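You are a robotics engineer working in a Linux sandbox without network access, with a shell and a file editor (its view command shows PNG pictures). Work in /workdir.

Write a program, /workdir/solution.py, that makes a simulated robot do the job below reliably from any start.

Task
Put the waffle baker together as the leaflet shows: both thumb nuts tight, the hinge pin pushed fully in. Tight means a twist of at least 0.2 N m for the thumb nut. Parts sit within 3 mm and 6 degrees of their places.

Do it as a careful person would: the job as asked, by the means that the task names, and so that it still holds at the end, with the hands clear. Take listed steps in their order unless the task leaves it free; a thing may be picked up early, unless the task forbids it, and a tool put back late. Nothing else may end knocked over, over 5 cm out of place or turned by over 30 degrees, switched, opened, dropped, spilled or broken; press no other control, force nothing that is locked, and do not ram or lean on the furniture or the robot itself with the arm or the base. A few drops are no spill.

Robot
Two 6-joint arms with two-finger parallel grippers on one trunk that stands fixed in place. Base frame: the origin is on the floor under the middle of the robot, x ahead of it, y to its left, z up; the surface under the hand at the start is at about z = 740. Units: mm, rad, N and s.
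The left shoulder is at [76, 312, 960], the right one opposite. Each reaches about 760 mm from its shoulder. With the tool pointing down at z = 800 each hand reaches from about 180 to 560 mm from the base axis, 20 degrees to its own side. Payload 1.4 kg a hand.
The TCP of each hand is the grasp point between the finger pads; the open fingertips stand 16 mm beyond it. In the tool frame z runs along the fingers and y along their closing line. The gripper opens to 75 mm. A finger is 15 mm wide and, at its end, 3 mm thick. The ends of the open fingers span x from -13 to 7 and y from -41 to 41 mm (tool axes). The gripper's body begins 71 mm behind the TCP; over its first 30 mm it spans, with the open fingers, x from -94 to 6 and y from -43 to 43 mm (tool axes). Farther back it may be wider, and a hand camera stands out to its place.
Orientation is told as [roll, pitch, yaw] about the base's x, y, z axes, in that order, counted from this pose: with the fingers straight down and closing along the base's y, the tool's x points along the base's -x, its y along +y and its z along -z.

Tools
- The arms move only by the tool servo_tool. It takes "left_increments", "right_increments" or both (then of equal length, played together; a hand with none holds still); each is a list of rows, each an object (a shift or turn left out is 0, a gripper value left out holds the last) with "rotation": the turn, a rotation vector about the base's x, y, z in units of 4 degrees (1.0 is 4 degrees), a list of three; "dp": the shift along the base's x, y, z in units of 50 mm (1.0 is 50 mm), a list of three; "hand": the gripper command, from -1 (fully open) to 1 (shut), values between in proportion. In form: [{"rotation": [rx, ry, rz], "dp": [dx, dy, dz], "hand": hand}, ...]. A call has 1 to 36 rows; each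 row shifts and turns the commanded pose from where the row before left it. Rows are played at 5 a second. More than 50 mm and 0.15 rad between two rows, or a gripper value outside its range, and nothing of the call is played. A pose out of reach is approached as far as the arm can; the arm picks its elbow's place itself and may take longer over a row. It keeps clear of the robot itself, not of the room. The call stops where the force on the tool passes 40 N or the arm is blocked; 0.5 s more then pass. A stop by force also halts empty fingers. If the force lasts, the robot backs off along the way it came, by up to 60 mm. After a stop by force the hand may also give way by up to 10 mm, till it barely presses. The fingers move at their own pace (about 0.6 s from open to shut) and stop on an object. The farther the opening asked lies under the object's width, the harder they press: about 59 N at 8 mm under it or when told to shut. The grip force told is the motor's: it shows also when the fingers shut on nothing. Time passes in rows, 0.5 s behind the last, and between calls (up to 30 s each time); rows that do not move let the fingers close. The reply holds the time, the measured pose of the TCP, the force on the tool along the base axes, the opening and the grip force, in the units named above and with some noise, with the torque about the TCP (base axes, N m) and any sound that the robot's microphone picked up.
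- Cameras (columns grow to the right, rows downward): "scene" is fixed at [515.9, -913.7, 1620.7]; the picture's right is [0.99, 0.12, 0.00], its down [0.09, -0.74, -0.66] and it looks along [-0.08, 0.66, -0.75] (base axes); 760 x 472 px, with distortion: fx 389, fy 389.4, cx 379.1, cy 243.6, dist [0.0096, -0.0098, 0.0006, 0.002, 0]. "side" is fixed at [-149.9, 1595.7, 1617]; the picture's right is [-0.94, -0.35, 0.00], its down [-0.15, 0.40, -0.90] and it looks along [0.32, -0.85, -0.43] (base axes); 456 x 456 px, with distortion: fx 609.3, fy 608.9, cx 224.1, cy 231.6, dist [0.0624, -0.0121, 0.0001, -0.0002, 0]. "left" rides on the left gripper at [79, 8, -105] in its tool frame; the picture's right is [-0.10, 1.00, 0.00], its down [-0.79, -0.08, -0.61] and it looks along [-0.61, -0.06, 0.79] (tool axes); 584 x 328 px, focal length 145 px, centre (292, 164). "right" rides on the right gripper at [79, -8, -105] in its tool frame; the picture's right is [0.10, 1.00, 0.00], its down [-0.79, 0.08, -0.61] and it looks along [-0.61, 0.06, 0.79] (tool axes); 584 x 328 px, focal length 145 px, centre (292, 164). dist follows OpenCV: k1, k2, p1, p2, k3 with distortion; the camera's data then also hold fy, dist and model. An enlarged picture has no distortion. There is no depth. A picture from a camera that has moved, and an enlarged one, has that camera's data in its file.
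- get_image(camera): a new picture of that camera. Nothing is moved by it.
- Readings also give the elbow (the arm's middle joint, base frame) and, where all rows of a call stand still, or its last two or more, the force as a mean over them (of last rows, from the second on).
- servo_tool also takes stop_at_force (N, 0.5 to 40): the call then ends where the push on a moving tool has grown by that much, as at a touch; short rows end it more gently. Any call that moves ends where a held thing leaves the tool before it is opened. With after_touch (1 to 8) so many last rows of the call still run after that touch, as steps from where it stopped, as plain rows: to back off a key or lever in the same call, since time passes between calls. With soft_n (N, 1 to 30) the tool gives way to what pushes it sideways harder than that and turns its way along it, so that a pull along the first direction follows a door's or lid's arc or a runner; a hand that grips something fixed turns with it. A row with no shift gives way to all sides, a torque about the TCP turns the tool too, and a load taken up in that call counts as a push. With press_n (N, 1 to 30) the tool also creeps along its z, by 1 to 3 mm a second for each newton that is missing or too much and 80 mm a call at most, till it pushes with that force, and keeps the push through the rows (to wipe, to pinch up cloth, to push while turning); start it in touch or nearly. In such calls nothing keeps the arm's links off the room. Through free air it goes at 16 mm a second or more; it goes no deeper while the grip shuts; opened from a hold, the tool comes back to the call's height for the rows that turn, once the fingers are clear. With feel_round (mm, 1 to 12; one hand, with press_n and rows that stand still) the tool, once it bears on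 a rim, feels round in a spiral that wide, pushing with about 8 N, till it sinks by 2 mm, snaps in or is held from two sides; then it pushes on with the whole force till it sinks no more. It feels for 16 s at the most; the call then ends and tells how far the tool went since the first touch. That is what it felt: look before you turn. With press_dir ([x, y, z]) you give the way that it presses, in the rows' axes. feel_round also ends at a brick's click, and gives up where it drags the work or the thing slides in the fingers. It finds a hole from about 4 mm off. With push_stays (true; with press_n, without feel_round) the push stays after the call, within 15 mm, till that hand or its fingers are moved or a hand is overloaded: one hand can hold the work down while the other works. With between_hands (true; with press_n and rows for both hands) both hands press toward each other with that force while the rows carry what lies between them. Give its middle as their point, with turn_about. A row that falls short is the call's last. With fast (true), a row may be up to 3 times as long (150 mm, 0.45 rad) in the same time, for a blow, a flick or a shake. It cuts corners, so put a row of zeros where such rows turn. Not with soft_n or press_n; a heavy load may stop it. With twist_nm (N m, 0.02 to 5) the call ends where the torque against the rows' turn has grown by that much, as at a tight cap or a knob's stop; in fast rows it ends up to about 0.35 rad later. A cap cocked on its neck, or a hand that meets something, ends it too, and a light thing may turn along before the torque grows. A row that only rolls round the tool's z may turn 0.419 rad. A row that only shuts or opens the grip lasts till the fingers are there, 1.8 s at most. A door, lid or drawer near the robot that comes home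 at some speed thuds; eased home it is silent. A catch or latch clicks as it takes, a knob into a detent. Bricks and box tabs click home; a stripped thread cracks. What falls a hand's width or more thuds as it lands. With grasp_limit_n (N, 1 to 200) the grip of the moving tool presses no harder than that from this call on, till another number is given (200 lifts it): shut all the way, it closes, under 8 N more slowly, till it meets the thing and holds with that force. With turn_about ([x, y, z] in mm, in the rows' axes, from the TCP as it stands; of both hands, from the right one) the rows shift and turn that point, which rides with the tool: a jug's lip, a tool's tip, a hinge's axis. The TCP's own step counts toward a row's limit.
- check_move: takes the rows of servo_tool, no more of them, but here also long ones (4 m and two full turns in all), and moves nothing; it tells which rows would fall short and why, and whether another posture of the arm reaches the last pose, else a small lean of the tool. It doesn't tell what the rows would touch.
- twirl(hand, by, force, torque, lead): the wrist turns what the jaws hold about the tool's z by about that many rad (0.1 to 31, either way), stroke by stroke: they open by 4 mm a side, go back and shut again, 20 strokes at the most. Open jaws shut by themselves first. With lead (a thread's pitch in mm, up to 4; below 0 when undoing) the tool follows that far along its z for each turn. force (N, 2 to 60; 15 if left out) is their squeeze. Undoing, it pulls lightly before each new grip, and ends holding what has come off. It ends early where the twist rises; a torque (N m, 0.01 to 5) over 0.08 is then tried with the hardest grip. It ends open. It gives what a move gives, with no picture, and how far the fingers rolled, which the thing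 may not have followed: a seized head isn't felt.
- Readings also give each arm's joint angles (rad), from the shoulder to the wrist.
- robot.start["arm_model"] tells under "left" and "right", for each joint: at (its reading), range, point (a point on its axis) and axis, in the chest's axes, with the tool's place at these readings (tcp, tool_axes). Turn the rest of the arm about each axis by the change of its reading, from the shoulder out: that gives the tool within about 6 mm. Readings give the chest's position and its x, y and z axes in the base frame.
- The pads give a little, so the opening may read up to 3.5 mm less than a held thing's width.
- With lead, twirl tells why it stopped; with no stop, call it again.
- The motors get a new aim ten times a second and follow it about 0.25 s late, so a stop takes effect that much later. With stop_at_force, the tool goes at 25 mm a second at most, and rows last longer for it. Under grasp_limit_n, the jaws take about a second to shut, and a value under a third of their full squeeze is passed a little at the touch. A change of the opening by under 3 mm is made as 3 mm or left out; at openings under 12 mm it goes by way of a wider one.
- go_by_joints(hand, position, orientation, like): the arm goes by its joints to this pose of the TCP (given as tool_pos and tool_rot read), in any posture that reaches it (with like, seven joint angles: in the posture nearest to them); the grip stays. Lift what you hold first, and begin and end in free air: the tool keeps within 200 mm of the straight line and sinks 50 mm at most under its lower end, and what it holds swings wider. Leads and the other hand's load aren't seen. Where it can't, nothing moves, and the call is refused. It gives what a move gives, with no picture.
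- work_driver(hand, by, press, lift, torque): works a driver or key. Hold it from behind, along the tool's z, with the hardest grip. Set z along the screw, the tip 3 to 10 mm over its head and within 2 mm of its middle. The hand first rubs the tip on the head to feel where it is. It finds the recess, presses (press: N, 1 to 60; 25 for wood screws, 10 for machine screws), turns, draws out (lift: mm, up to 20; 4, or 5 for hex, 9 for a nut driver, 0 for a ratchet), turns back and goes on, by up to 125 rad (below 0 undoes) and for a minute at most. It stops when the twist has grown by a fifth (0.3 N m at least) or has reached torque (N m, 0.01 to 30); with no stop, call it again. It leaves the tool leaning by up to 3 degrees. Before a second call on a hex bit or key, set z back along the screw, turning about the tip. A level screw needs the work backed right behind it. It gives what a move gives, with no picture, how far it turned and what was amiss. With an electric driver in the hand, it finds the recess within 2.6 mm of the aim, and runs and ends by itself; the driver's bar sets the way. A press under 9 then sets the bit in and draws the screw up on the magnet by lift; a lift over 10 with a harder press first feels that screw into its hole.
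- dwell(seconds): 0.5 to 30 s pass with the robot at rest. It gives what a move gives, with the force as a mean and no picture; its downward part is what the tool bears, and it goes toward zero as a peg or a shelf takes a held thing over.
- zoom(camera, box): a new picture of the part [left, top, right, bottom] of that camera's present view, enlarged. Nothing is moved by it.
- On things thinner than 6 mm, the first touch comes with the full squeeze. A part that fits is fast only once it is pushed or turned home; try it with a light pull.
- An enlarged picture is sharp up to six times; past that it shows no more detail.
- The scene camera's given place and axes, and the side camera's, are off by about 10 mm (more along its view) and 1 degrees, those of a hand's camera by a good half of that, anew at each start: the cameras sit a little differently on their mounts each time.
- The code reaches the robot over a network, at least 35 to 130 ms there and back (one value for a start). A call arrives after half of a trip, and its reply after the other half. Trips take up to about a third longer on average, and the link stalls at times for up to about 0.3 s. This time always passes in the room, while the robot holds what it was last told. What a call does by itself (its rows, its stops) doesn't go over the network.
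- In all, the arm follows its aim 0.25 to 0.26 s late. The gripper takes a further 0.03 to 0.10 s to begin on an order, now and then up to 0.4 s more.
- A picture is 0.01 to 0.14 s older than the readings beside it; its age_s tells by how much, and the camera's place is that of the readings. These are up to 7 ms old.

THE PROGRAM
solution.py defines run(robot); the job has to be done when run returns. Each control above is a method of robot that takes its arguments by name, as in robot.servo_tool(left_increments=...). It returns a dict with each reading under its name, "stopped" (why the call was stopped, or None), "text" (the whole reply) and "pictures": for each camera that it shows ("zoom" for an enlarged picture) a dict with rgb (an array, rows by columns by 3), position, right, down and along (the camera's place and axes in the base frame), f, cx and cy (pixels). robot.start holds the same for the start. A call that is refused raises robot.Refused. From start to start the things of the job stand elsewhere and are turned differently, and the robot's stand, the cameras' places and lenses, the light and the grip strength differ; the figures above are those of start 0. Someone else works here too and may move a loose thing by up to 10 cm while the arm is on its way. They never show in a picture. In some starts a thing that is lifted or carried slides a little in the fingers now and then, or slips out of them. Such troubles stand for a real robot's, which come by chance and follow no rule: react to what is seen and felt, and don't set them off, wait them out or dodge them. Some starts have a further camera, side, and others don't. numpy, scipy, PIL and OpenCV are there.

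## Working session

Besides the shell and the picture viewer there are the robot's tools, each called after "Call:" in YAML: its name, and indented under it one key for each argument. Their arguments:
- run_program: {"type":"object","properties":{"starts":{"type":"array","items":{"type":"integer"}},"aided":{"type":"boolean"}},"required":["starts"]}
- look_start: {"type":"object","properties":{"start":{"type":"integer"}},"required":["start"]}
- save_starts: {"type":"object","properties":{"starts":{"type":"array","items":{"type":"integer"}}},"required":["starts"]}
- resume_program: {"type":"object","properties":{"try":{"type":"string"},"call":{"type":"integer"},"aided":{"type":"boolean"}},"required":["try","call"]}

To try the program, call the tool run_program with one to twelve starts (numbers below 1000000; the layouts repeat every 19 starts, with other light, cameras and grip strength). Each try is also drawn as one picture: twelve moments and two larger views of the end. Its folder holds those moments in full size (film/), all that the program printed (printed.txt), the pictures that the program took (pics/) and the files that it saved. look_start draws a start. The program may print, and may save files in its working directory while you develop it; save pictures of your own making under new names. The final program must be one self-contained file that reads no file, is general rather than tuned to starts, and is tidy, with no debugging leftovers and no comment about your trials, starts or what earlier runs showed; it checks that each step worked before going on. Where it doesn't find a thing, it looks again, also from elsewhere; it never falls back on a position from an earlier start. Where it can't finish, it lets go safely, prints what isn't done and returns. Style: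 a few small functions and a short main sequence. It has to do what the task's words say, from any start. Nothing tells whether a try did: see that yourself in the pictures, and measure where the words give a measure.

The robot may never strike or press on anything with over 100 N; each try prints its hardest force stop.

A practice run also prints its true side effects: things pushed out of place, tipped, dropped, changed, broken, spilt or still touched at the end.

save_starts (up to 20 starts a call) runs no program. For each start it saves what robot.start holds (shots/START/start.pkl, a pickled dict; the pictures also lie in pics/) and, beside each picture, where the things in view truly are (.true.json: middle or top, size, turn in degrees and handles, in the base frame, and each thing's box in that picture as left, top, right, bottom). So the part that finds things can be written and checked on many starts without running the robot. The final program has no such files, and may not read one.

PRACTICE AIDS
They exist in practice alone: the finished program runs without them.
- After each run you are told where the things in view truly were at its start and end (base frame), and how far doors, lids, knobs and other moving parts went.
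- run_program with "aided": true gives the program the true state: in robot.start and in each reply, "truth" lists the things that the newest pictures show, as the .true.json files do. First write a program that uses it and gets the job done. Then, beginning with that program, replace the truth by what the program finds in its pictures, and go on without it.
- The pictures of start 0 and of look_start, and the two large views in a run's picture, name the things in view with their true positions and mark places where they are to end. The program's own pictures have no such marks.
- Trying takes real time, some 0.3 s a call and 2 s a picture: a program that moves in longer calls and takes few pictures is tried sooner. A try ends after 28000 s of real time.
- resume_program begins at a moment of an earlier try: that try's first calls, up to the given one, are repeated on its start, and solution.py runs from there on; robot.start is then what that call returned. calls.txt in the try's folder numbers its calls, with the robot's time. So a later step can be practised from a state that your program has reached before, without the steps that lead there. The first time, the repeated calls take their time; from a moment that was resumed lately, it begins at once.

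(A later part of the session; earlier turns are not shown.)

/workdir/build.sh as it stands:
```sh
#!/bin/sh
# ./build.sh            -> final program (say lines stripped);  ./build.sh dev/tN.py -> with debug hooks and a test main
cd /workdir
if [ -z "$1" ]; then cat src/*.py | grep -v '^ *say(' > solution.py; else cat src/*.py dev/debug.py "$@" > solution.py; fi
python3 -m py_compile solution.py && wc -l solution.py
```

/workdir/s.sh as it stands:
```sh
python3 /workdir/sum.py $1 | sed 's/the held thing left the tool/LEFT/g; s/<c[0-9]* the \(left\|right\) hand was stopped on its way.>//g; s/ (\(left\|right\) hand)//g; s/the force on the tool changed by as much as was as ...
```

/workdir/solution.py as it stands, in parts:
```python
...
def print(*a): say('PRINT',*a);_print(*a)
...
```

Call:
run_program:
  starts: [3802,3804,3805,3806,3809,3810,3811,3818,3800,3813,3814,3801]

```text
start 3802: the program ran to its end; ended at 956 s after 575 calls; force stops 0; side effects: none; picture: runs/040_start3802/film.png
truly, at the start (base frame, mm): waffle baker base middle [501.0, 75.0, 784.0], turned -89.0 degrees; drip ring middle [471.0, 313.0, 750.0], turned -89.0 degrees; waffle grid middle [665.0, -379.0, 749.0], turned 93.0 degrees; waffle baker lid middle [547.0, -153.0, 770.0], turned -93.0 degrees; hinge pin middle [430.0, 504.0, 755.0], turned -82.0 degrees; thumb nut middle [199.0, 314.0, 749.0], turned -15.0 degrees; thumb nut middle [594.0, 228.0, 749.0], turned -3.0 degrees; small parts board middle [449.0, 503.0, 748.0], turned -98.0 degrees
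truly, at the end (base frame, mm): waffle baker base middle [501.0, 76.0, 784.0], turned -89.0 degrees; drip ring middle [517.0, 75.0, 772.0], turned -163.0 degrees; waffle grid middle [518.0, 76.0, 799.0], turned 91.0 degrees; waffle baker lid middle [533.0, 77.0, 833.0], turned -89.0 degrees; hinge pin middle [614.0, 68.0, 817.0], turned -90.0 degrees; thumb nut middle [514.0, 176.0, 809.0], turned 144.0 degrees; thumb nut middle [519.0, -24.0, 809.0], turned 8.0 degrees; small parts board middle [448.0, 503.0, 748.0], turned -98.0 degrees; letter l tile middle [438.0, -650.0, 775.0], turned -89.0 degrees; letter f tile middle [508.0, -649.0, 775.0], turned -89.0 degrees; letter l tile middle [439.0, -706.0, 775.0], turned -89.0 degrees; letter h tile middle [509.0, -705.0, 775.0], turned -89.0 degrees; letter a tile middle [578.0, -647.0, 775.0], turned -89.0 degrees; letter m tile middle [440.0, -762.0, 775.0], turned -89.0 degrees; tile holder middle [509.0, -705.0, 749.0], turned -89.0 degrees; letter e tile middle [579.0, -703.0, 775.0], turned -89.0 degrees
Mishap: the nut has slipped.
Mishap: stopped in row 1 (left hand): the held thing left the tool.
The waffle baker is together.

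start 3804: the program ran to its end; ended at 827 s after 488 calls; force stops 0; side effects: none; picture: runs/040_start3804/film.png
truly, at the start (base frame, mm): waffle baker base middle [534.0, 9.0, 784.0], turned -91.0 degrees; drip ring middle [386.0, 254.0, 750.0], turned -8.0 degrees; waffle grid middle [451.0, -433.0, 749.0], turned -110.0 degrees; waffle baker lid middle [415.0, -207.0, 770.0], turned -91.0 degrees; hinge pin middle [430.0, 487.0, 747.0], turned 96.0 degrees; thumb nut middle [341.0, 506.0, 749.0], turned 21.0 degrees; thumb nut middle [351.0, 383.0, 749.0], turned -165.0 degrees; letter l tile middle [397.0, -704.0, 775.0], turned -92.0 degrees; letter f tile middle [467.0, -706.0, 775.0], turned -92.0 degrees; letter l tile middle [396.0, -760.0, 775.0], turned -92.0 degrees; letter a tile middle [537.0, -709.0, 775.0], turned -92.0 degrees; letter h tile middle [466.0, -762.0, 775.0], turned -92.0 degrees; tile holder middle [466.0, -762.0, 749.0], turned -92.0 degrees
truly, at the end (base frame, mm): waffle baker base middle [534.0, 9.0, 784.0], turned -91.0 degrees; drip ring middle [551.0, 9.0, 772.0], turned -129.0 degrees; waffle grid middle [551.0, 9.0, 799.0], turned -91.0 degrees; waffle baker lid middle [566.0, 9.0, 833.0], turned -91.0 degrees; hinge pin middle [646.0, -4.0, 817.0], turned -93.0 degrees; thumb nut middle [552.0, 109.0, 809.0], turned 23.0 degrees; thumb nut middle [548.0, -91.0, 809.0], turned 66.0 degrees; small parts board middle [496.0, 492.0, 748.0], turned -95.0 degrees; letter l tile middle [397.0, -704.0, 775.0], turned -92.0 degrees; letter f tile middle [467.0, -706.0, 775.0], turned -92.0 degrees; letter l tile middle [396.0, -760.0, 775.0], turned -92.0 degrees; letter a tile middle [537.0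, -709.0, 775.0], turned -92.0 degrees; letter h tile middle [466.0, -762.0, 775.0], turned -92.0 degrees
The waffle baker is together.

start 3805: the program ran to its end; ended at 921 s after 505 calls; force stops 0; side effects: none; picture: runs/040_start3805/film.png
truly, at the start (base frame, mm): waffle baker base middle [507.0, -148.0, 784.0], turned -97.0 degrees; drip ring middle [532.0, 79.0, 750.0], turned -99.0 degrees; waffle grid middle [363.0, -572.0, 749.0], turned -169.0 degrees; waffle baker lid middle [478.0, -359.0, 770.0], turned -97.0 degrees; hinge pin middle [601.0, 252.0, 747.0], turned -92.0 degrees; thumb nut middle [320.0, 114.0, 749.0], turned 23.0 degrees; thumb nut middle [347.0, 181.0, 749.0], turned 8.0 degrees; small parts board middle [504.0, 290.0, 748.0], turned -96.0 degrees; letter l tile middle [356.0, -855.0, 775.0], turned -96.0 degrees
truly, at the end (base frame, mm): waffle baker base middle [507.0, -148.0, 784.0], turned -97.0 degrees; drip ring middle [523.0, -150.0, 772.0], turned -150.0 degrees; waffle grid middle [523.0, -151.0, 799.0], turned -97.0 degrees; waffle baker lid middle [539.0, -152.0, 833.0], turned -96.0 degrees; hinge pin middle [618.0, -171.0, 817.0], turned -98.0 degrees; thumb nut middle [511.0, -249.0, 809.0], turned -62.0 degrees; thumb nut middle [535.0, -50.0, 809.0], turned -160.0 degrees; small parts board middle [504.0, 290.0, 748.0], turned -96.0 degrees
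Mishap: stopped in row 5 (right hand): the held thing left the tool.
Mishap: stopped in row 14 (right hand): the held thing left the tool.
The waffle baker is together.

start 3806: the program ran to its end; ended at 899 s after 529 calls; force stops 0; side effects: none; picture: runs/040_start3806/film.png
truly, at the start (base frame, mm): waffle baker base middle [521.0, -85.0, 784.0], turned -94.0 degrees; drip ring middle [487.0, 142.0, 750.0], turned -93.0 degrees; waffle grid middle [421.0, -554.0, 749.0], turned 160.0 degrees; waffle baker lid middle [437.0, -314.0, 770.0], turned 89.0 degrees; hinge pin middle [407.0, 357.0, 747.0], turned -102.0 degrees; thumb nut middle [283.0, 258.0, 749.0], turned 17.0 degrees; thumb nut middle [580.0, 275.0, 749.0], turned -72.0 degrees; small parts board middle [473.0, 337.0, 748.0], turned -93.0 degrees
truly, at the end (base frame, mm): waffle baker base middle [521.0, -85.0, 784.0], turned -94.0 degrees; drip ring middle [537.0, -86.0, 772.0], turned -146.0 degrees; waffle grid middle [537.0, -85.0, 799.0], turned -94.0 degrees; waffle baker lid middle [552.0, -87.0, 833.0], turned -94.0 degrees; hinge pin middle [632.0, -103.0, 817.0], turned -95.0 degrees; thumb nut middle [529.0, -186.0, 809.0], turned -91.0 degrees; thumb nut middle [544.0, 13.0, 809.0], turned -140.0 degrees; small parts board middle [473.0, 337.0, 748.0], turned -93.0 degrees; letter l tile middle [380.0, -815.0, 775.0], turned -93.0 degrees
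Mishap: stopped in row 4 (right hand): the held thing left the tool.
The waffle baker is together.

start 3809: the program ran to its end; ended at 855 s after 464 calls; force stops 0; side effects: none; picture: runs/040_start3809/film.png
truly, at the start (base frame, mm): waffle baker base middle [507.0, -142.0, 784.0], turned -105.0 degrees; drip ring middle [511.0, 97.0, 750.0], turned -96.0 degrees; waffle grid middle [504.0, -613.0, 749.0], turned 171.0 degrees; waffle baker lid middle [418.0, -377.0, 770.0], turned -92.0 degrees; hinge pin middle [517.0, 337.0, 747.0], turned -34.0 degrees; thumb nut middle [649.0, 171.0, 749.0], turned -88.0 degrees; thumb nut middle [274.0, 53.0, 749.0], turned -130.0 degrees; small parts board middle [433.0, 320.0, 748.0], turned -91.0 degrees
truly, at the end (base frame, mm): waffle baker base middle [507.0, -142.0, 784.0], turned -105.0 degrees; drip ring middle [523.0, -146.0, 772.0], turned -157.0 degrees; waffle grid middle [522.0, -146.0, 799.0], turned -105.0 degrees; waffle baker lid middle [538.0, -151.0, 833.0], turned -104.0 degrees; hinge pin middle [613.0, -180.0, 817.0], turned -105.0 degrees; thumb nut middle [547.0, -49.0, 809.0], turned -175.0 degrees; thumb nut middle [497.0, -243.0, 809.0], turned 158.0 degrees; small parts board middle [432.0, 319.0, 748.0], turned -91.0 degrees
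The waffle baker is together.

start 3810: the program ran to its end; ended at 865 s after 477 calls; force stops 0; side effects: none; picture: runs/040_start3810/film.png
truly, at the start (base frame, mm): waffle baker base middle [490.0, -80.0, 784.0], turned -94.0 degrees; drip ring middle [492.0, 148.0, 750.0], turned -96.0 degrees; waffle grid middle [384.0, -556.0, 749.0], turned -29.0 degrees; waffle baker lid middle [461.0, -330.0, 770.0], turned -79.0 degrees; hinge pin middle [401.0, 420.0, 753.0], turned 11.0 degrees; thumb nut middle [289.0, 97.0, 749.0], turned 177.0 degrees; thumb nut middle [644.0, 124.0, 749.0], turned -162.0 degrees; small parts board middle [432.0, 360.0, 748.0], turned -106.0 degrees
truly, at the end (base frame, mm): waffle baker base middle [490.0, -80.0, 784.0], turned -94.0 degrees; drip ring middle [506.0, -82.0, 772.0], turned -177.0 degrees; waffle grid middle [506.0, -82.0, 799.0], turned 86.0 degrees; waffle baker lid middle [521.0, -82.0, 833.0], turned -94.0 degrees; hinge pin middle [601.0, -98.0, 817.0], turned -95.0 degrees; thumb nut middle [498.0, -181.0, 809.0], turned 105.0 degrees; thumb nut middle [513.0, 19.0, 809.0], turned 163.0 degrees; small parts board middle [432.0, 360.0, 748.0], turned -106.0 degrees; letter l tile middle [347.0, -787.0, 775.0], turned -95.0 degrees; letter f tile middle [417.0, -793.0, 775.0], turned -95.0 degrees
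Mishap: the lid has slipped.
The waffle baker is together.

start 3811: the program ran to its end; ended at 893 s after 502 calls; force stops 0; side effects: none; picture: runs/040_start3811/film.png
truly, at the start (base frame, mm): waffle baker base middle [503.0, 35.0, 784.0], turned -89.0 degrees; drip ring middle [421.0, 274.0, 750.0], turned -78.0 degrees; waffle grid middle [452.0, -448.0, 749.0], turned 72.0 degrees; waffle baker lid middle [486.0, -211.0, 770.0], turned -88.0 degrees; hinge pin middle [266.0, 541.0, 747.0], turned -42.0 degrees; thumb nut middle [363.0, 554.0, 757.0], turned -105.0 degrees; thumb nut middle [624.0, 502.0, 749.0], turned -80.0 degrees; small parts board middle [358.0, 488.0, 748.0], turned -84.0 degrees; letter l tile middle [443.0, -675.0, 775.0], turned -89.0 degrees; letter f tile middle [513.0, -674.0, 775.0], turned -89.0 degrees; letter l tile middle [443.0, -731.0, 775.0], turned -89.0 degrees; letter h tile middle [513.0, -730.0, 775.0], turned -89.0 degrees; letter a tile middle [583.0, -673.0, 775.0], turned -89.0 degrees; tile holder middle [513.0, -730.0, 749.0], turned -89.0 degrees; letter m tile middle [444.0, -787.0, 775.0], turned -89.0 degrees
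truly, at the end (base frame, mm): waffle baker base middle [503.0, 35.0, 784.0], turned -89.0 degrees; drip ring middle [520.0, 35.0, 772.0], turned -171.0 degrees; waffle grid middle [520.0, 36.0, 799.0], turned 91.0 degrees; waffle baker lid middle [535.0, 35.0, 833.0], turned -89.0 degrees; hinge pin middle [617.0, 27.0, 817.0], turned -89.0 degrees; thumb nut middle [517.0, 135.0, 809.0], turned 108.0 degrees; thumb nut middle [521.0, -65.0, 809.0], turned -171.0 degrees; small parts board middle [358.0, 488.0, 748.0], turned -84.0 degrees; letter l tile middle [443.0, -675.0, 775.0], turned -89.0 degrees; letter f tile middle [513.0, -674.0, 775.0], turned -89.0 degrees; letter l tile middle [443.0, -731.0, 775.0], turned -89.0 degrees; letter h tile middle [513.0, -730.0, 775.0], turned -89.0 degrees; letter a tile middle [583.0, -673.0, 775.0], turned -89.0 degrees; letter m tile middle [444.0, -787.0, 775.0], turned -89.0 degrees
Mishap: the grid has slipped.
Mishap: the pin has slipped.
The waffle baker is together.

start 3818: the program ran to its end; ended at 842 s after 510 calls; force stops 0; side effects: none; picture: runs/040_start3818/film.png
truly, at the start (base frame, mm): waffle baker base middle [508.0, -19.0, 784.0], turned -86.0 degrees; drip ring middle [434.0, 203.0, 750.0], turned -85.0 degrees; waffle grid middle [532.0, -507.0, 749.0], turned -56.0 degrees; waffle baker lid middle [442.0, -260.0, 770.0], turned -79.0 degrees; hinge pin middle [290.0, 219.0, 747.0], turned 70.0 degrees; thumb nut middle [286.0, 121.0, 749.0], turned 35.0 degrees; thumb nut middle [560.0, 363.0, 749.0], turned -104.0 degrees; small parts board middle [393.0, 394.0, 748.0], turned -85.0 degrees; letter l tile middle [462.0, -759.0, 775.0], turned -85.0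 degrees
truly, at the end (base frame, mm): waffle baker base middle [508.0, -19.0, 784.0], turned -86.0 degrees; drip ring middle [524.0, -19.0, 772.0], turned -49.0 degrees; waffle grid middle [524.0, -18.0, 799.0], turned -86.0 degrees; waffle baker lid middle [540.0, -17.0, 833.0], turned -86.0 degrees; hinge pin middle [621.0, -21.0, 817.0], turned -86.0 degrees; thumb nut middle [531.0, -118.0, 809.0], turned 4.0 degrees; thumb nut middle [516.0, 81.0, 809.0], turned -163.0 degrees; small parts board middle [393.0, 394.0, 748.0], turned -85.0 degrees; letter l tile middle [462.0, -759.0, 775.0], turned -85.0 degrees
The waffle baker is together.

start 3800: the program ran to its end; ended at 944 s after 551 calls; force stops 0; side effects: none; picture: runs/040_start3800/film.png
truly, at the start (base frame, mm): waffle baker base middle [512.0, -29.0, 784.0], turned -96.0 degrees; drip ring middle [553.0, 239.0, 750.0], turned 163.0 degrees; waffle grid middle [514.0, -516.0, 749.0], turned 127.0 degrees; waffle baker lid middle [503.0, -263.0, 770.0], turned -5.0 degrees; hinge pin middle [375.0, 512.0, 747.0], turned -7.0 degrees; thumb nut middle [311.0, 72.0, 749.0], turned 34.0 degrees; thumb nut middle [339.0, 303.0, 757.0], turned 85.0 degrees; small parts board middle [364.0, 351.0, 748.0], turned -88.0 degrees; letter l tile middle [341.0, -743.0, 775.0], turned -96.0 degrees; letter f tile middle [410.0, -750.0, 775.0], turned -96.0 degrees; letter l tile middle [335.0, -798.0, 775.0], turned -96.0 degrees; letter a tile middle [480.0, -757.0, 775.0], turned -96.0 degrees
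truly, at the end (base frame, mm): waffle baker base middle [512.0, -29.0, 784.0], turned -96.0 degrees; drip ring middle [527.0, -30.0, 772.0], turned 123.0 degrees; waffle grid middle [527.0, -31.0, 799.0], turned 84.0 degrees; waffle baker lid middle [544.0, -32.0, 833.0], turned -96.0 degrees; hinge pin middle [623.0, -50.0, 817.0], turned -96.0 degrees; thumb nut middle [518.0, -130.0, 809.0], turned 24.0 degrees; thumb nut middle [537.0, 69.0, 809.0], turned -6.0 degrees; small parts board middle [364.0, 350.0, 748.0], turned -88.0 degrees; letter l tile middle [341.0, -743.0, 775.0], turned -96.0 degrees; letter f tile middle [410.0, -750.0, 775.0], turned -96.0 degrees; letter l tile middle [335.0, -798.0, 775.0], turned -96.0 degrees; letter a tile middle [480.0, -757.0, 775.0], turned -96.0 degrees; letter h tile middle [404.0, -805.0, 775.0], turned -96.0 degrees
Mishap: stopped in row 7 (left hand): the held thing left the tool.
The waffle baker is together.

start 3813: the program ran to its end; ended at 983 s after 566 calls; force stops 0; side effects: none; picture: runs/040_start3813/film.png
truly, at the start (base frame, mm): waffle baker base middle [540.0, 107.0, 784.0], turned -81.0 degrees; drip ring middle [370.0, 328.0, 750.0], turned -170.0 degrees; waffle grid middle [559.0, -398.0, 749.0], turned 131.0 degrees; waffle baker lid middle [537.0, -123.0, 770.0], turned 102.0 degrees; hinge pin middle [303.0, 590.0, 747.0], turned -28.0 degrees; thumb nut middle [288.0, 461.0, 749.0], turned 143.0 degrees; thumb nut middle [656.0, 590.0, 749.0], turned -18.0 degrees; small parts board middle [423.0, 526.0, 748.0], turned -84.0 degrees; letter l tile middle [519.0, -625.0, 775.0], turned -84.0 degrees; letter f tile middle [588.0, -618.0, 775.0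], turned -84.0 degrees; letter l tile middle [525.0, -681.0, 775.0], turned -84.0 degrees
truly, at the end (base frame, mm): waffle baker base middle [540.0, 107.0, 784.0], turned -81.0 degrees; drip ring middle [557.0, 110.0, 772.0], turned 76.0 degrees; waffle grid middle [556.0, 109.0, 799.0], turned -82.0 degrees; waffle baker lid middle [572.0, 113.0, 833.0], turned -81.0 degrees; hinge pin middle [653.0, 114.0, 817.0], turned -81.0 degrees; thumb nut middle [570.0, 11.0, 809.0], turned -19.0 degrees; thumb nut middle [541.0, 209.0, 809.0], turned -92.0 degrees; small parts board middle [423.0, 526.0, 748.0], turned -84.0 degrees; letter l tile middle [519.0, -625.0, 775.0], turned -84.0 degrees; letter l tile middle [525.0, -681.0, 775.0], turned -84.0 degrees; letter f tile middle [588.0, -618.0, 775.0], turned -84.0 degrees; letter h tile middle [594.0, -673.0, 775.0], turned -84.0 degrees; letter m tile middle [531.0, -736.0, 775.0], turned -84.0 degrees
Mishap: the grid is not where it was.
The waffle baker is together.

start 3814: the program ran to its end; ended at 872 s after 497 calls; force stops 0; side effects: none; picture: runs/040_start3814/film.png
truly, at the start (base frame, mm): waffle baker base middle [578.0, 28.0, 784.0], turned -84.0 degrees; drip ring middle [589.0, 276.0, 750.0], turned -179.0 degrees; waffle grid middle [527.0, -441.0, 749.0], turned -13.0 degrees; waffle baker lid middle [511.0, -210.0, 770.0], turned -95.0 degrees; hinge pin middle [369.0, 399.0, 747.0], turned 165.0 degrees; thumb nut middle [367.0, 321.0, 749.0], turned 180.0 degrees; thumb nut middle [240.0, 462.0, 749.0], turned 169.0 degrees; small parts board middle [464.0, 459.0, 748.0], turned -86.0 degrees; letter l tile middle [511.0, -695.0, 775.0], turned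 -86.0 degrees
truly, at the end (base frame, mm): waffle baker base middle [578.0, 28.0, 784.0], turned -84.0 degrees; drip ring middle [595.0, 31.0, 772.0], turned 171.0 degrees; waffle grid middle [595.0, 31.0, 799.0], turned 96.0 degrees; waffle baker lid middle [610.0, 33.0, 833.0], turned -84.0 degrees; hinge pin middle [692.0, 31.0, 817.0], turned -84.0 degrees; thumb nut middle [605.0, -69.0, 809.0], turned 143.0 degrees; thumb nut middle [583.0, 130.0, 809.0], turned 4.0 degrees; small parts board middle [464.0, 459.0, 748.0], turned -86.0 degrees; letter l tile middle [511.0, -695.0, 775.0], turned -86.0 degrees; letter l tile middle [515.0, -751.0, 775.0], turned -86.0 degrees; letter f tile middle [581.0, -691.0, 775.0], turned -86.0 degrees
The waffle baker is together.

start 3801: the program ran to its end; ended at 968 s after 546 calls; force stops 0; side effects: none; picture: runs/040_start3801/film.png
truly, at the start (base frame, mm): waffle baker base middle [562.0, 92.0, 784.0], turned -84.0 degrees; drip ring middle [468.0, 320.0, 750.0], turned -81.0 degrees; waffle grid middle [576.0, -355.0, 749.0], turned 23.0 degrees; waffle baker lid middle [521.0, -133.0, 770.0], turned 91.0 degrees; hinge pin middle [534.0, 486.0, 747.0], turned 115.0 degrees; thumb nut middle [451.0, 492.0, 757.0], turned -172.0 degrees; thumb nut middle [299.0, 570.0, 749.0], turned 100.0 degrees; small parts board middle [401.0, 502.0, 748.0], turned -86.0 degrees; letter l tile middle [493.0, -645.0, 775.0], turned -86.0 degrees; letter f tile middle [563.0, -639.0, 775.0], turned -86.0 degrees; letter l tile middle [498.0, -701.0, 775.0], turned -86.0 degrees; letter h tile middle [567.0, -695.0, 775.0], turned -86.0 degrees
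truly, at the end (base frame, mm): waffle baker base middle [562.0, 92.0, 784.0], turned -84.0 degrees; drip ring middle [578.0, 95.0, 772.0], turned -30.0 degrees; waffle grid middle [579.0, 94.0, 799.0], turned -84.0 degrees; waffle baker lid middle [595.0, 95.0, 833.0], turned -82.0 degrees; hinge pin middle [676.0, 95.0, 817.0], turned -84.0 degrees; thumb nut middle [589.0, -5.0, 809.0], turned 174.0 degrees; thumb nut middle [567.0, 194.0, 809.0], turned 95.0 degrees; small parts board middle [401.0, 502.0, 748.0], turned -86.0 degrees; letter l tile middle [493.0, -645.0, 775.0], turned -86.0 degrees; letter f tile middle [563.0, -639.0, 775.0], turned -86.0 degrees; letter l tile middle [498.0, -701.0, 775.0], turned -86.0 degrees; letter h tile middle [567.0, -695.0, 775.0], turned -86.0 degrees; letter a tile middle [633.0, -634.0, 775.0], turned -86.0 degrees; letter m tile middle [502.0, -756.0, 775.0], turned -86.0 degrees; tile holder middle [567.0, -695.0, 749.0], turned -86.0 degrees
The waffle baker is together.
```

```bash
cd /workdir; ./s.sh 040 | python3 -c "
import sys,re
for l in sys.stdin: print(l[:14],' '.join(re.findall(r'i\d+|h\([^)]*\)',l)))"; grep -c 'STAGE False' runs/040_*/log.txt | grep -v ':0'; grep -h SHORT runs/040_*/log.txt | cut -c1-120 | head -5; ./build.sh && grep -n 'say(\|debug\|open(\|imwrite' solution.py; awk 'length>120' solution.py; cp solution.py dev/final_b.py; grep -n -A22 '^def carry' solution.py
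```

```text
040_start3800: i11 i10 i14 i11 i9 i12 h(0.4,0.1)
040_start3801: i9 i11 i15 i9 i11 i11 h(0.4,0.1)
040_start3802: i9 i11 i10 i11 i13 i24 h(0.4,0.2)
040_start3804: i11 i11 i17 i9 i10 i11 h(0.0,0.3)
040_start3805: i11 i9 i11 i8 i8 i9 h(0.1,0.1)
040_start3806: i10 i9 i14 i10 i11 i11 h(0.4,0.2)
040_start3809: i9 i12 i6 i9 i9 i9 h(0.0,0.2)
040_start3810: i12 i11 i7 i8 i8 i10 h(0.2,0.2)
040_start3811: i10 i12 i7 i12 i9 i10 h(0.7,0.1)
040_start3813: i11 i10 i9 i14 i12 i9 h(0.4,0.1)
040_start3814: i10 i11 i10 i7 i10 i10 h(0.1,0.0)
040_start3818: i12 i13 i12 i11 i11 i12 h(-0.1,0.2)
1469 solution.py
1298:def carry(bench, part, seat):
1299-    """Takes the part to its seat, or to a stop on the table on the way there."""
1300-    route = part.route = Route(bench, part, seat)
1301-    arm = route.arm
1302-    take(bench, arm, part, route.grasps, route.grasp)
1303-    lift(bench, arm, part, seat)
1304-    check_hold(bench, arm, part)
1305-    goal = route.next_place()[0]
1306-    if goal is not None:
1307-        travel(bench, arm, tool_for(part, bench.base.pose @ seat.before(seat.depth + 18) @ goal))
1308-        check_hold(bench, arm, part)
1309-    if goal is None or arm.room(tool_for(part, bench.base.pose @ seat.before(seat.depth) @ goal)) < 0:
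1310-        return put_down(bench, arm, part, route.next_place()[1])
1311-    post_observer(bench, arm, part, seat, goal)
1312-    insert(bench, arm, part, seat, goal)
1313-    release(bench, arm, bench.base)
1314-    if not (watch(bench, arm, part) and sits(bench, part, seat)):
1315-        raise Trouble(f'the {part.name} does not sit')
1316-
1317-
1318-# ---------------------------------------------------------------- making the nuts and the pin fast
1319-
1320-PITCH, NUT_DOWN = 1.0, 60.2
```

Call:
run_program:
  starts: [57003,57007,57008,57012,57015,57016,57017,57002,57000,57006,57010,57013]

```text
start 57003: the program ran to its end; ended at 904 s after 495 calls; force stops 0; side effects: none; picture: runs/041_start57003/film.png
truly, at the start (base frame, mm): waffle baker base middle [536.0, 68.0, 784.0], turned -80.0 degrees; drip ring middle [385.0, 305.0, 750.0], turned -84.0 degrees; waffle grid middle [495.0, -383.0, 749.0], turned -177.0 degrees; waffle baker lid middle [453.0, -169.0, 770.0], turned -88.0 degrees; hinge pin middle [502.0, 498.0, 747.0], turned 22.0 degrees; thumb nut middle [527.0, 239.0, 749.0], turned 180.0 degrees; thumb nut middle [654.0, 265.0, 749.0], turned 78.0 degrees; letter l tile middle [455.0, -672.0, 775.0], turned -87.0 degrees; letter f tile middle [525.0, -668.0, 775.0], turned -87.0 degrees; small parts board middle [423.0, 516.0, 748.0], turned -107.0 degrees; letter l tile middle [458.0, -728.0, 775.0], turned -87.0 degrees
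truly, at the end (base frame, mm): waffle baker base middle [536.0, 68.0, 784.0], turned -80.0 degrees; drip ring middle [553.0, 71.0, 772.0], turned 153.0 degrees; waffle grid middle [553.0, 71.0, 799.0], turned -80.0 degrees; waffle baker lid middle [569.0, 74.0, 833.0], turned -80.0 degrees; hinge pin middle [650.0, 77.0, 817.0], turned -79.0 degrees; thumb nut middle [569.0, -28.0, 809.0], turned -179.0 degrees; thumb nut middle [535.0, 169.0, 809.0], turned -5.0 degrees; small parts board middle [418.0, 518.0, 748.0], turned -108.0 degrees; letter l tile middle [455.0, -672.0, 775.0], turned -87.0 degrees; letter f tile middle [525.0, -668.0, 775.0], turned -87.0 degrees; letter l tile middle [458.0, -728.0, 775.0], turned -87.0 degrees; letter h tile middle [528.0, -724.0, 775.0], turned -87.0 degrees; letter a tile middle [595.0, -664.0, 775.0], turned -87.0 degrees; letter m tile middle [461.0, -784.0, 775.0], turned -87.0 degrees; tile holder middle [528.0, -724.0, 749.0], turned -87.0 degrees
The waffle baker is together.

start 57007: the program ran to its end; ended at 882 s after 514 calls; force stops 0; side effects: none; picture: runs/041_start57007/film.png
truly, at the start (base frame, mm): waffle baker base middle [528.0, 38.0, 784.0], turned -99.0 degrees; drip ring middle [500.0, 276.0, 750.0], turned -96.0 degrees; waffle grid middle [420.0, -373.0, 749.0], turned 177.0 degrees; waffle baker lid middle [474.0, -189.0, 770.0], turned -95.0 degrees; hinge pin middle [397.0, 416.0, 747.0], turned -176.0 degrees; thumb nut middle [285.0, 314.0, 749.0], turned -68.0 degrees; thumb nut middle [638.0, 445.0, 749.0], turned 152.0 degrees; letter l tile middle [376.0, -681.0, 775.0], turned -95.0 degrees; letter f tile middle [445.0, -687.0, 775.0], turned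 -95.0 degrees; small parts board middle [500.0, 467.0, 748.0], turned -95.0 degrees; letter l tile middle [371.0, -737.0, 775.0], turned -95.0 degrees; letter a tile middle [515.0, -693.0, 775.0], turned -95.0 degrees; letter h tile middle [440.0, -743.0, 775.0], turned -95.0 degrees; tile holder middle [440.0, -743.0, 749.0], turned -95.0 degrees; letter m tile middle [366.0, -793.0, 775.0], turned -95.0 degrees; letter e tile middle [510.0, -749.0, 775.0], turned -95.0 degrees
truly, at the end (base frame, mm): waffle baker base middle [528.0, 37.0, 784.0], turned -99.0 degrees; drip ring middle [544.0, 35.0, 772.0], turned -91.0 degrees; waffle grid middle [544.0, 36.0, 799.0], turned -99.0 degrees; waffle baker lid middle [560.0, 33.0, 833.0], turned -99.0 degrees; hinge pin middle [638.0, 10.0, 817.0], turned -99.0 degrees; thumb nut middle [529.0, -64.0, 809.0], turned 178.0 degrees; thumb nut middle [559.0, 134.0, 809.0], turned 77.0 degrees; small parts board middle [500.0, 467.0, 748.0], turned -95.0 degrees; letter l tile middle [376.0, -681.0, 775.0], turned -95.0 degrees; letter f tile middle [445.0, -687.0, 775.0], turned -95.0 degrees; letter l tile middle [371.0, -737.0, 775.0], turned -95.0 degrees; letter h tile middle [440.0, -743.0, 775.0], turned -95.0 degrees; letter a tile middle [515.0, -693.0, 775.0], turned -95.0 degrees; tile holder middle [440.0, -743.0, 749.0], turned -95.0 degrees; letter m tile middle [366.0, -793.0, 775.0], turned -95.0 degrees
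The waffle baker is together.

start 57008: the program ran to its end; ended at 1003 s after 550 calls; force stops 0; side effects: none; picture: runs/041_start57008/film.png
truly, at the start (base frame, mm): waffle baker base middle [527.0, 68.0, 784.0], turned -95.0 degrees; drip ring middle [520.0, 316.0, 750.0], turned -96.0 degrees; waffle grid middle [577.0, -454.0, 749.0], turned -166.0 degrees; waffle baker lid middle [434.0, -173.0, 770.0], turned -76.0 degrees; hinge pin middle [436.0, 527.0, 747.0], turned -111.0 degrees; thumb nut middle [675.0, 468.0, 749.0], turned 106.0 degrees; thumb nut middle [301.0, 439.0, 749.0], turned 167.0 degrees; small parts board middle [531.0, 506.0, 748.0], turned -97.0 degrees
truly, at the end (base frame, mm): waffle baker base middle [527.0, 68.0, 784.0], turned -95.0 degrees; drip ring middle [544.0, 67.0, 772.0], turned -87.0 degrees; waffle grid middle [544.0, 68.0, 799.0], turned -95.0 degrees; waffle baker lid middle [560.0, 65.0, 833.0], turned -95.0 degrees; hinge pin middle [639.0, 48.0, 817.0], turned -96.0 degrees; thumb nut middle [552.0, 166.0, 809.0], turned 76.0 degrees; thumb nut middle [534.0, -33.0, 809.0], turned 5.0 degrees; letter l tile middle [375.0, -639.0, 775.0], turned -97.0 degrees; letter f tile middle [444.0, -647.0, 775.0], turned -97.0 degrees; letter l tile middle [368.0, -695.0, 775.0], turned -97.0 degrees; small parts board middle [531.0, 506.0, 748.0], turned -97.0 degrees; letter h tile middle [438.0, -703.0, 775.0], turned -97.0 degrees; letter a tile middle [514.0, -655.0, 775.0], turned -97.0 degrees; tile holder middle [438.0, -703.0, 749.0], turned -97.0 degrees; letter m tile middle [362.0, -750.0, 775.0], turned -97.0 degrees; letter e tile middle [507.0, -711.0, 775.0], turned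 -97.0 degrees
Mishap: the nut is not where it was.
Mishap: the lid has slipped.
Mishap: stopped in row 1 (right hand): the held thing left the tool.
The waffle baker is together.

start 57012: the program ran to its end; ended at 850 s after 498 calls; force stops 0; side effects: none; picture: runs/041_start57012/film.png
truly, at the start (base frame, mm): waffle baker base middle [517.0, 33.0, 784.0], turned -95.0 degrees; drip ring middle [555.0, 295.0, 750.0], turned -91.0 degrees; waffle grid middle [551.0, -504.0, 749.0], turned 137.0 degrees; waffle baker lid middle [570.0, -242.0, 770.0], turned -72.0 degrees; hinge pin middle [587.0, 604.0, 748.0], turned -82.0 degrees; thumb nut middle [338.0, 482.0, 749.0], turned -119.0 degrees; thumb nut middle [317.0, 212.0, 749.0], turned -132.0 degrees; letter l tile middle [462.0, -692.0, 775.0], turned -89.0 degrees; letter f tile middle [532.0, -691.0, 775.0], turned -89.0 degrees; letter l tile middle [463.0, -748.0, 775.0], turned -89.0 degrees; letter h tile middle [533.0, -747.0, 775.0], turned -89.0 degrees; small parts board middle [547.0, 515.0, 748.0], turned -96.0 degrees
truly, at the end (base frame, mm): waffle baker base middle [517.0, 33.0, 784.0], turned -95.0 degrees; drip ring middle [535.0, 32.0, 772.0], turned -96.0 degrees; waffle grid middle [535.0, 32.0, 799.0], turned 85.0 degrees; waffle baker lid middle [550.0, 31.0, 833.0], turned -95.0 degrees; hinge pin middle [629.0, 14.0, 817.0], turned -95.0 degrees; thumb nut middle [542.0, 131.0, 809.0], turned -147.0 degrees; thumb nut middle [525.0, -68.0, 809.0], turned 163.0 degrees; small parts board middle [546.0, 515.0, 748.0], turned -96.0 degrees; letter l tile middle [462.0, -692.0, 775.0], turned -89.0 degrees; letter f tile middle [532.0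, -691.0, 775.0], turned -89.0 degrees; letter l tile middle [463.0, -748.0, 775.0], turned -89.0 degrees
The waffle baker is together.

start 57015: the program ran to its end; ended at 895 s after 509 calls; force stops 0; side effects: none; picture: runs/041_start57015/film.png
truly, at the start (base frame, mm): waffle baker base middle [590.0, -26.0, 784.0], turned -87.0 degrees; drip ring middle [534.0, 213.0, 750.0], turned -92.0 degrees; waffle grid middle [427.0, -489.0, 749.0], turned -126.0 degrees; waffle baker lid middle [562.0, -266.0, 770.0], turned -93.0 degrees; hinge pin middle [539.0, 346.0, 747.0], turned -137.0 degrees; thumb nut middle [651.0, 504.0, 749.0], turned -135.0 degrees; thumb nut middle [410.0, 33.0, 749.0], turned 138.0 degrees; small parts board middle [451.0, 403.0, 748.0], turned -91.0 degrees
truly, at the end (base frame, mm): waffle baker base middle [590.0, -26.0, 784.0], turned -87.0 degrees; drip ring middle [607.0, -26.0, 772.0], turned -148.0 degrees; waffle grid middle [607.0, -24.0, 799.0], turned -86.0 degrees; waffle baker lid middle [623.0, -24.0, 833.0], turned -86.0 degrees; hinge pin middle [704.0, -29.0, 817.0], turned -86.0 degrees; thumb nut middle [600.0, 75.0, 809.0], turned 150.0 degrees; thumb nut middle [612.0, -125.0, 809.0], turned 153.0 degrees; small parts board middle [451.0, 403.0, 748.0], turned -91.0 degrees; letter l tile middle [458.0, -747.0, 775.0], turned -92.0 degrees
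The waffle baker is together.

start 57016: the program ran to its end; ended at 937 s after 562 calls; force stops 0; side effects: none; picture: runs/041_start57016/film.png
truly, at the start (base frame, mm): waffle baker base middle [567.0, 96.0, 784.0], turned -90.0 degrees; drip ring middle [504.0, 326.0, 750.0], turned -88.0 degrees; waffle grid middle [575.0, -422.0, 749.0], turned -63.0 degrees; waffle baker lid middle [525.0, -146.0, 770.0], turned -83.0 degrees; hinge pin middle [331.0, 579.0, 747.0], turned 70.0 degrees; thumb nut middle [664.0, 328.0, 749.0], turned 88.0 degrees; thumb nut middle [389.0, 464.0, 757.0], turned -94.0 degrees; small parts board middle [383.0, 523.0, 748.0], turned -114.0 degrees
truly, at the end (base frame, mm): waffle baker base middle [567.0, 96.0, 784.0], turned -90.0 degrees; drip ring middle [584.0, 97.0, 772.0], turned -133.0 degrees; waffle grid middle [584.0, 95.0, 799.0], turned 90.0 degrees; waffle baker lid middle [599.0, 95.0, 833.0], turned -90.0 degrees; hinge pin middle [680.0, 85.0, 817.0], turned -92.0 degrees; thumb nut middle [583.0, -4.0, 809.0], turned 34.0 degrees; thumb nut middle [583.0, 196.0, 809.0], turned -121.0 degrees; small parts board middle [383.0, 523.0, 748.0], turned -114.0 degrees; letter l tile middle [512.0, -638.0, 775.0], turned -88.0 degrees; letter l tile middle [514.0, -694.0, 775.0], turned -88.0 degrees; letter f tile middle [582.0, -636.0, 775.0], turned -88.0 degrees; letter h tile middle [584.0, -692.0, 775.0], turned -88.0 degrees; letter m tile middle [516.0, -750.0, 775.0], turned -88.0 degrees
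The waffle baker is together.

start 57017: the program ran to its end; ended at 857 s after 483 calls; force stops 0; side effects: none; picture: runs/041_start57017/film.png
truly, at the start (base frame, mm): waffle baker base middle [546.0, 23.0, 784.0], turned -100.0 degrees; drip ring middle [595.0, 259.0, 750.0], turned -97.0 degrees; waffle grid middle [480.0, -447.0, 749.0], turned -25.0 degrees; waffle baker lid middle [520.0, -200.0, 770.0], turned -97.0 degrees; hinge pin middle [479.0, 532.0, 747.0], turned 123.0 degrees; thumb nut middle [443.0, 442.0, 749.0], turned -99.0 degrees; thumb nut middle [417.0, 339.0, 749.0], turned 139.0 degrees; letter l tile middle [406.0, -689.0, 775.0], turned -97.0 degrees; letter f tile middle [476.0, -697.0, 775.0], turned -97.0 degrees; letter l tile middle [400.0, -745.0, 775.0], turned -97.0 degrees; small parts board middle [565.0, 455.0, 748.0], turned -97.0 degrees; letter h tile middle [469.0, -753.0, 775.0], turned -97.0 degrees; letter a tile middle [545.0, -705.0, 775.0], turned -97.0 degrees; tile holder middle [469.0, -753.0, 749.0], turned -97.0 degrees; letter m tile middle [393.0, -800.0, 775.0], turned -97.0 degrees
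truly, at the end (base frame, mm): waffle baker base middle [546.0, 23.0, 784.0], turned -100.0 degrees; drip ring middle [562.0, 20.0, 772.0], turned -123.0 degrees; waffle grid middle [563.0, 21.0, 799.0], turned -100.0 degrees; waffle baker lid middle [578.0, 18.0, 833.0], turned -100.0 degrees; hinge pin middle [655.0, -7.0, 817.0], turned -100.0 degrees; thumb nut middle [579.0, 119.0, 809.0], turned 141.0 degrees; thumb nut middle [544.0, -78.0, 809.0], turned 176.0 degrees; letter l tile middle [406.0, -689.0, 775.0], turned -97.0 degrees; small parts board middle [565.0, 455.0, 748.0], turned -97.0 degrees; letter f tile middle [476.0, -697.0, 775.0], turned -97.0 degrees; letter l tile middle [400.0, -745.0, 775.0], turned -97.0 degrees; letter h tile middle [469.0, -753.0, 775.0], turned -97.0 degrees; letter a tile middle [545.0, -705.0, 775.0], turned -97.0 degrees; tile holder middle [469.0, -753.0, 749.0], turned -97.0 degrees; letter m tile middle [393.0, -800.0, 775.0], turned -97.0 degrees
The waffle baker is together.

start 57002: the program ran to its end; ended at 903 s after 511 calls; force stops 0; side effects: none; picture: runs/041_start57002/film.png
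truly, at the start (base frame, mm): waffle baker base middle [501.0, 75.0, 784.0], turned -89.0 degrees; drip ring middle [471.0, 313.0, 750.0], turned -89.0 degrees; waffle grid middle [665.0, -379.0, 749.0], turned 93.0 degrees; waffle baker lid middle [547.0, -153.0, 770.0], turned -93.0 degrees; hinge pin middle [430.0, 504.0, 755.0], turned -82.0 degrees; thumb nut middle [199.0, 314.0, 749.0], turned -15.0 degrees; thumb nut middle [594.0, 228.0, 749.0], turned -3.0 degrees; letter l tile middle [438.0, -650.0, 775.0], turned -89.0 degrees; small parts board middle [449.0, 503.0, 748.0], turned -98.0 degrees; letter f tile middle [508.0, -649.0, 775.0], turned -89.0 degrees; letter l tile middle [439.0, -706.0, 775.0], turned -89.0 degrees; letter h tile middle [509.0, -705.0, 775.0], turned -89.0 degrees; letter a tile middle [578.0, -647.0, 775.0], turned -89.0 degrees; letter m tile middle [440.0, -762.0, 775.0], turned -89.0 degrees; tile holder middle [509.0, -705.0, 749.0], turned -89.0 degrees; letter i tile middle [510.0, -761.0, 775.0], turned -89.0 degrees
truly, at the end (base frame, mm): waffle baker base middle [501.0, 76.0, 784.0], turned -89.0 degrees; drip ring middle [516.0, 76.0, 772.0], turned -163.0 degrees; waffle grid middle [518.0, 77.0, 799.0], turned 91.0 degrees; waffle baker lid middle [533.0, 76.0, 833.0], turned -89.0 degrees; hinge pin middle [614.0, 68.0, 817.0], turned -90.0 degrees; thumb nut middle [514.0, 176.0, 809.0], turned 49.0 degrees; thumb nut middle [519.0, -24.0, 809.0], turned 5.0 degrees; small parts board middle [449.0, 503.0, 748.0], turned -98.0 degrees; letter l tile middle [438.0, -650.0, 775.0], turned -89.0 degrees; letter f tile middle [508.0, -649.0, 775.0], turned -89.0 degrees; letter l tile middle [439.0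, -706.0, 775.0], turned -89.0 degrees; letter h tile middle [509.0, -705.0, 775.0], turned -89.0 degrees; letter a tile middle [578.0, -647.0, 775.0], turned -89.0 degrees; letter m tile middle [440.0, -762.0, 775.0], turned -89.0 degrees; tile holder middle [509.0, -705.0, 749.0], turned -89.0 degrees; letter e tile middle [579.0, -703.0, 775.0], turned -89.0 degrees
Mishap: the pin is not where it was.
The waffle baker is together.

start 57000: the program ran to its end; ended at 865 s after 503 calls; force stops 0; side effects: none; picture: runs/041_start57000/film.png
truly, at the start (base frame, mm): waffle baker base middle [512.0, -29.0, 784.0], turned -96.0 degrees; drip ring middle [553.0, 239.0, 750.0], turned 163.0 degrees; waffle grid middle [514.0, -516.0, 749.0], turned 127.0 degrees; waffle baker lid middle [503.0, -263.0, 770.0], turned -5.0 degrees; hinge pin middle [375.0, 512.0, 747.0], turned -7.0 degrees; thumb nut middle [311.0, 72.0, 749.0], turned 34.0 degrees; thumb nut middle [339.0, 303.0, 757.0], turned 85.0 degrees; small parts board middle [364.0, 351.0, 748.0], turned -88.0 degrees
truly, at the end (base frame, mm): waffle baker base middle [512.0, -29.0, 784.0], turned -96.0 degrees; drip ring middle [528.0, -30.0, 772.0], turned 173.0 degrees; waffle grid middle [529.0, -30.0, 799.0], turned 84.0 degrees; waffle baker lid middle [545.0, -32.0, 833.0], turned -95.0 degrees; hinge pin middle [624.0, -51.0, 817.0], turned -96.0 degrees; thumb nut middle [518.0, -130.0, 809.0], turned 1.0 degrees; thumb nut middle [537.0, 69.0, 809.0], turned 101.0 degrees; small parts board middle [364.0, 351.0, 748.0], turned -88.0 degrees; letter l tile middle [341.0, -743.0, 775.0], turned -96.0 degrees; letter f tile middle [410.0, -750.0, 775.0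], turned -96.0 degrees; letter l tile middle [335.0, -798.0, 775.0], turned -96.0 degrees; letter a tile middle [480.0, -757.0, 775.0], turned -96.0 degrees; letter h tile middle [404.0, -805.0, 775.0], turned -96.0 degrees
The waffle baker is together.

start 57006: the program ran to its end; ended at 891 s after 501 calls; force stops 0; side effects: none; picture: runs/041_start57006/film.png
truly, at the start (base frame, mm): waffle baker base middle [521.0, -85.0, 784.0], turned -94.0 degrees; drip ring middle [487.0, 142.0, 750.0], turned -93.0 degrees; waffle grid middle [421.0, -554.0, 749.0], turned 160.0 degrees; waffle baker lid middle [437.0, -314.0, 770.0], turned 89.0 degrees; hinge pin middle [407.0, 357.0, 747.0], turned -102.0 degrees; thumb nut middle [283.0, 258.0, 749.0], turned 17.0 degrees; thumb nut middle [580.0, 275.0, 749.0], turned -72.0 degrees; small parts board middle [473.0, 337.0, 748.0], turned -93.0 degrees; letter l tile middle [380.0, -815.0, 775.0], turned -93.0 degrees; letter f tile middle [450.0, -819.0, 775.0], turned -93.0 degrees
truly, at the end (base frame, mm): waffle baker base middle [521.0, -85.0, 784.0], turned -94.0 degrees; drip ring middle [537.0, -86.0, 772.0], turned -130.0 degrees; waffle grid middle [537.0, -86.0, 799.0], turned -94.0 degrees; waffle baker lid middle [552.0, -88.0, 833.0], turned -94.0 degrees; hinge pin middle [633.0, -103.0, 817.0], turned -94.0 degrees; thumb nut middle [529.0, -186.0, 809.0], turned -152.0 degrees; thumb nut middle [544.0, 13.0, 809.0], turned -140.0 degrees; small parts board middle [473.0, 337.0, 748.0], turned -93.0 degrees
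The waffle baker is together.

start 57010: the program ran to its end; ended at 1217 s after 610 calls; force stops 0; side effects: none; picture: runs/041_start57010/film.png
truly, at the start (base frame, mm): waffle baker base middle [490.0, -80.0, 784.0], turned -94.0 degrees; drip ring middle [492.0, 148.0, 750.0], turned -96.0 degrees; waffle grid middle [384.0, -556.0, 749.0], turned -29.0 degrees; waffle baker lid middle [461.0, -330.0, 770.0], turned -79.0 degrees; hinge pin middle [401.0, 420.0, 753.0], turned 11.0 degrees; thumb nut middle [289.0, 97.0, 749.0], turned 177.0 degrees; thumb nut middle [644.0, 124.0, 749.0], turned -162.0 degrees; small parts board middle [432.0, 360.0, 748.0], turned -106.0 degrees; letter l tile middle [347.0, -787.0, 775.0], turned -95.0 degrees; letter f tile middle [417.0, -793.0, 775.0], turned -95.0 degrees; letter l tile middle [342.0, -843.0, 775.0], turned -95.0 degrees; letter a tile middle [487.0, -800.0, 775.0], turned -95.0 degrees; letter h tile middle [412.0, -849.0, 775.0], turned -95.0 degrees
truly, at the end (base frame, mm): waffle baker base middle [490.0, -80.0, 784.0], turned -94.0 degrees; drip ring middle [506.0, -80.0, 772.0], turned -145.0 degrees; waffle grid middle [506.0, -81.0, 799.0], turned 86.0 degrees; waffle baker lid middle [521.0, -82.0, 833.0], turned -94.0 degrees; hinge pin middle [343.0, -87.0, 747.0], turned 83.0 degrees; thumb nut middle [499.0, -181.0, 809.0], turned 126.0 degrees; thumb nut middle [513.0, 19.0, 809.0], turned 137.0 degrees; small parts board middle [432.0, 360.0, 748.0], turned -106.0 degrees; letter l tile middle [347.0, -787.0, 775.0], turned -95.0 degrees; letter f tile middle [417.0, -793.0, 775.0], turned -95.0 degrees
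Mishap: the lid has slipped.
Mishap: stopped in row 1 (right hand): the held thing left the tool.
Mishap: stopped in row 5 (right hand): the held thing left the tool.
Giving up, as the pin could not be found. Not done: hinge pin.

start 57013: the program ran to its end; ended at 938 s after 520 calls; force stops 0; side effects: none; picture: runs/041_start57013/film.png
truly, at the start (base frame, mm): waffle baker base middle [540.0, 107.0, 784.0], turned -81.0 degrees; drip ring middle [370.0, 328.0, 750.0], turned -170.0 degrees; waffle grid middle [559.0, -398.0, 749.0], turned 131.0 degrees; waffle baker lid middle [537.0, -123.0, 770.0], turned 102.0 degrees; hinge pin middle [303.0, 590.0, 747.0], turned -28.0 degrees; thumb nut middle [288.0, 461.0, 749.0], turned 143.0 degrees; thumb nut middle [656.0, 590.0, 749.0], turned -18.0 degrees; small parts board middle [423.0, 526.0, 748.0], turned -84.0 degrees; letter l tile middle [519.0, -625.0, 775.0], turned -84.0 degrees; letter f tile middle [589.0, -618.0, 775.0], turned -84.0 degrees; letter l tile middle [525.0, -681.0, 775.0], turned -84.0 degrees
truly, at the end (base frame, mm): waffle baker base middle [540.0, 107.0, 784.0], turned -81.0 degrees; drip ring middle [555.0, 110.0, 772.0], turned 77.0 degrees; waffle grid middle [555.0, 109.0, 799.0], turned -81.0 degrees; waffle baker lid middle [571.0, 113.0, 833.0], turned -82.0 degrees; hinge pin middle [653.0, 115.0, 817.0], turned -81.0 degrees; thumb nut middle [570.0, 11.0, 809.0], turned -33.0 degrees; thumb nut middle [540.0, 209.0, 809.0], turned -101.0 degrees; small parts board middle [423.0, 526.0, 748.0], turned -84.0 degrees; letter l tile middle [519.0, -625.0, 775.0], turned -84.0 degrees; letter l tile middle [525.0, -681.0, 775.0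], turned -84.0 degrees; letter f tile middle [589.0, -618.0, 775.0], turned -84.0 degrees; letter h tile middle [594.0, -673.0, 775.0], turned -84.0 degrees; letter m tile middle [531.0, -736.0, 775.0], turned -84.0 degrees
Mishap: the ring is not where it was.
The waffle baker is together.
```

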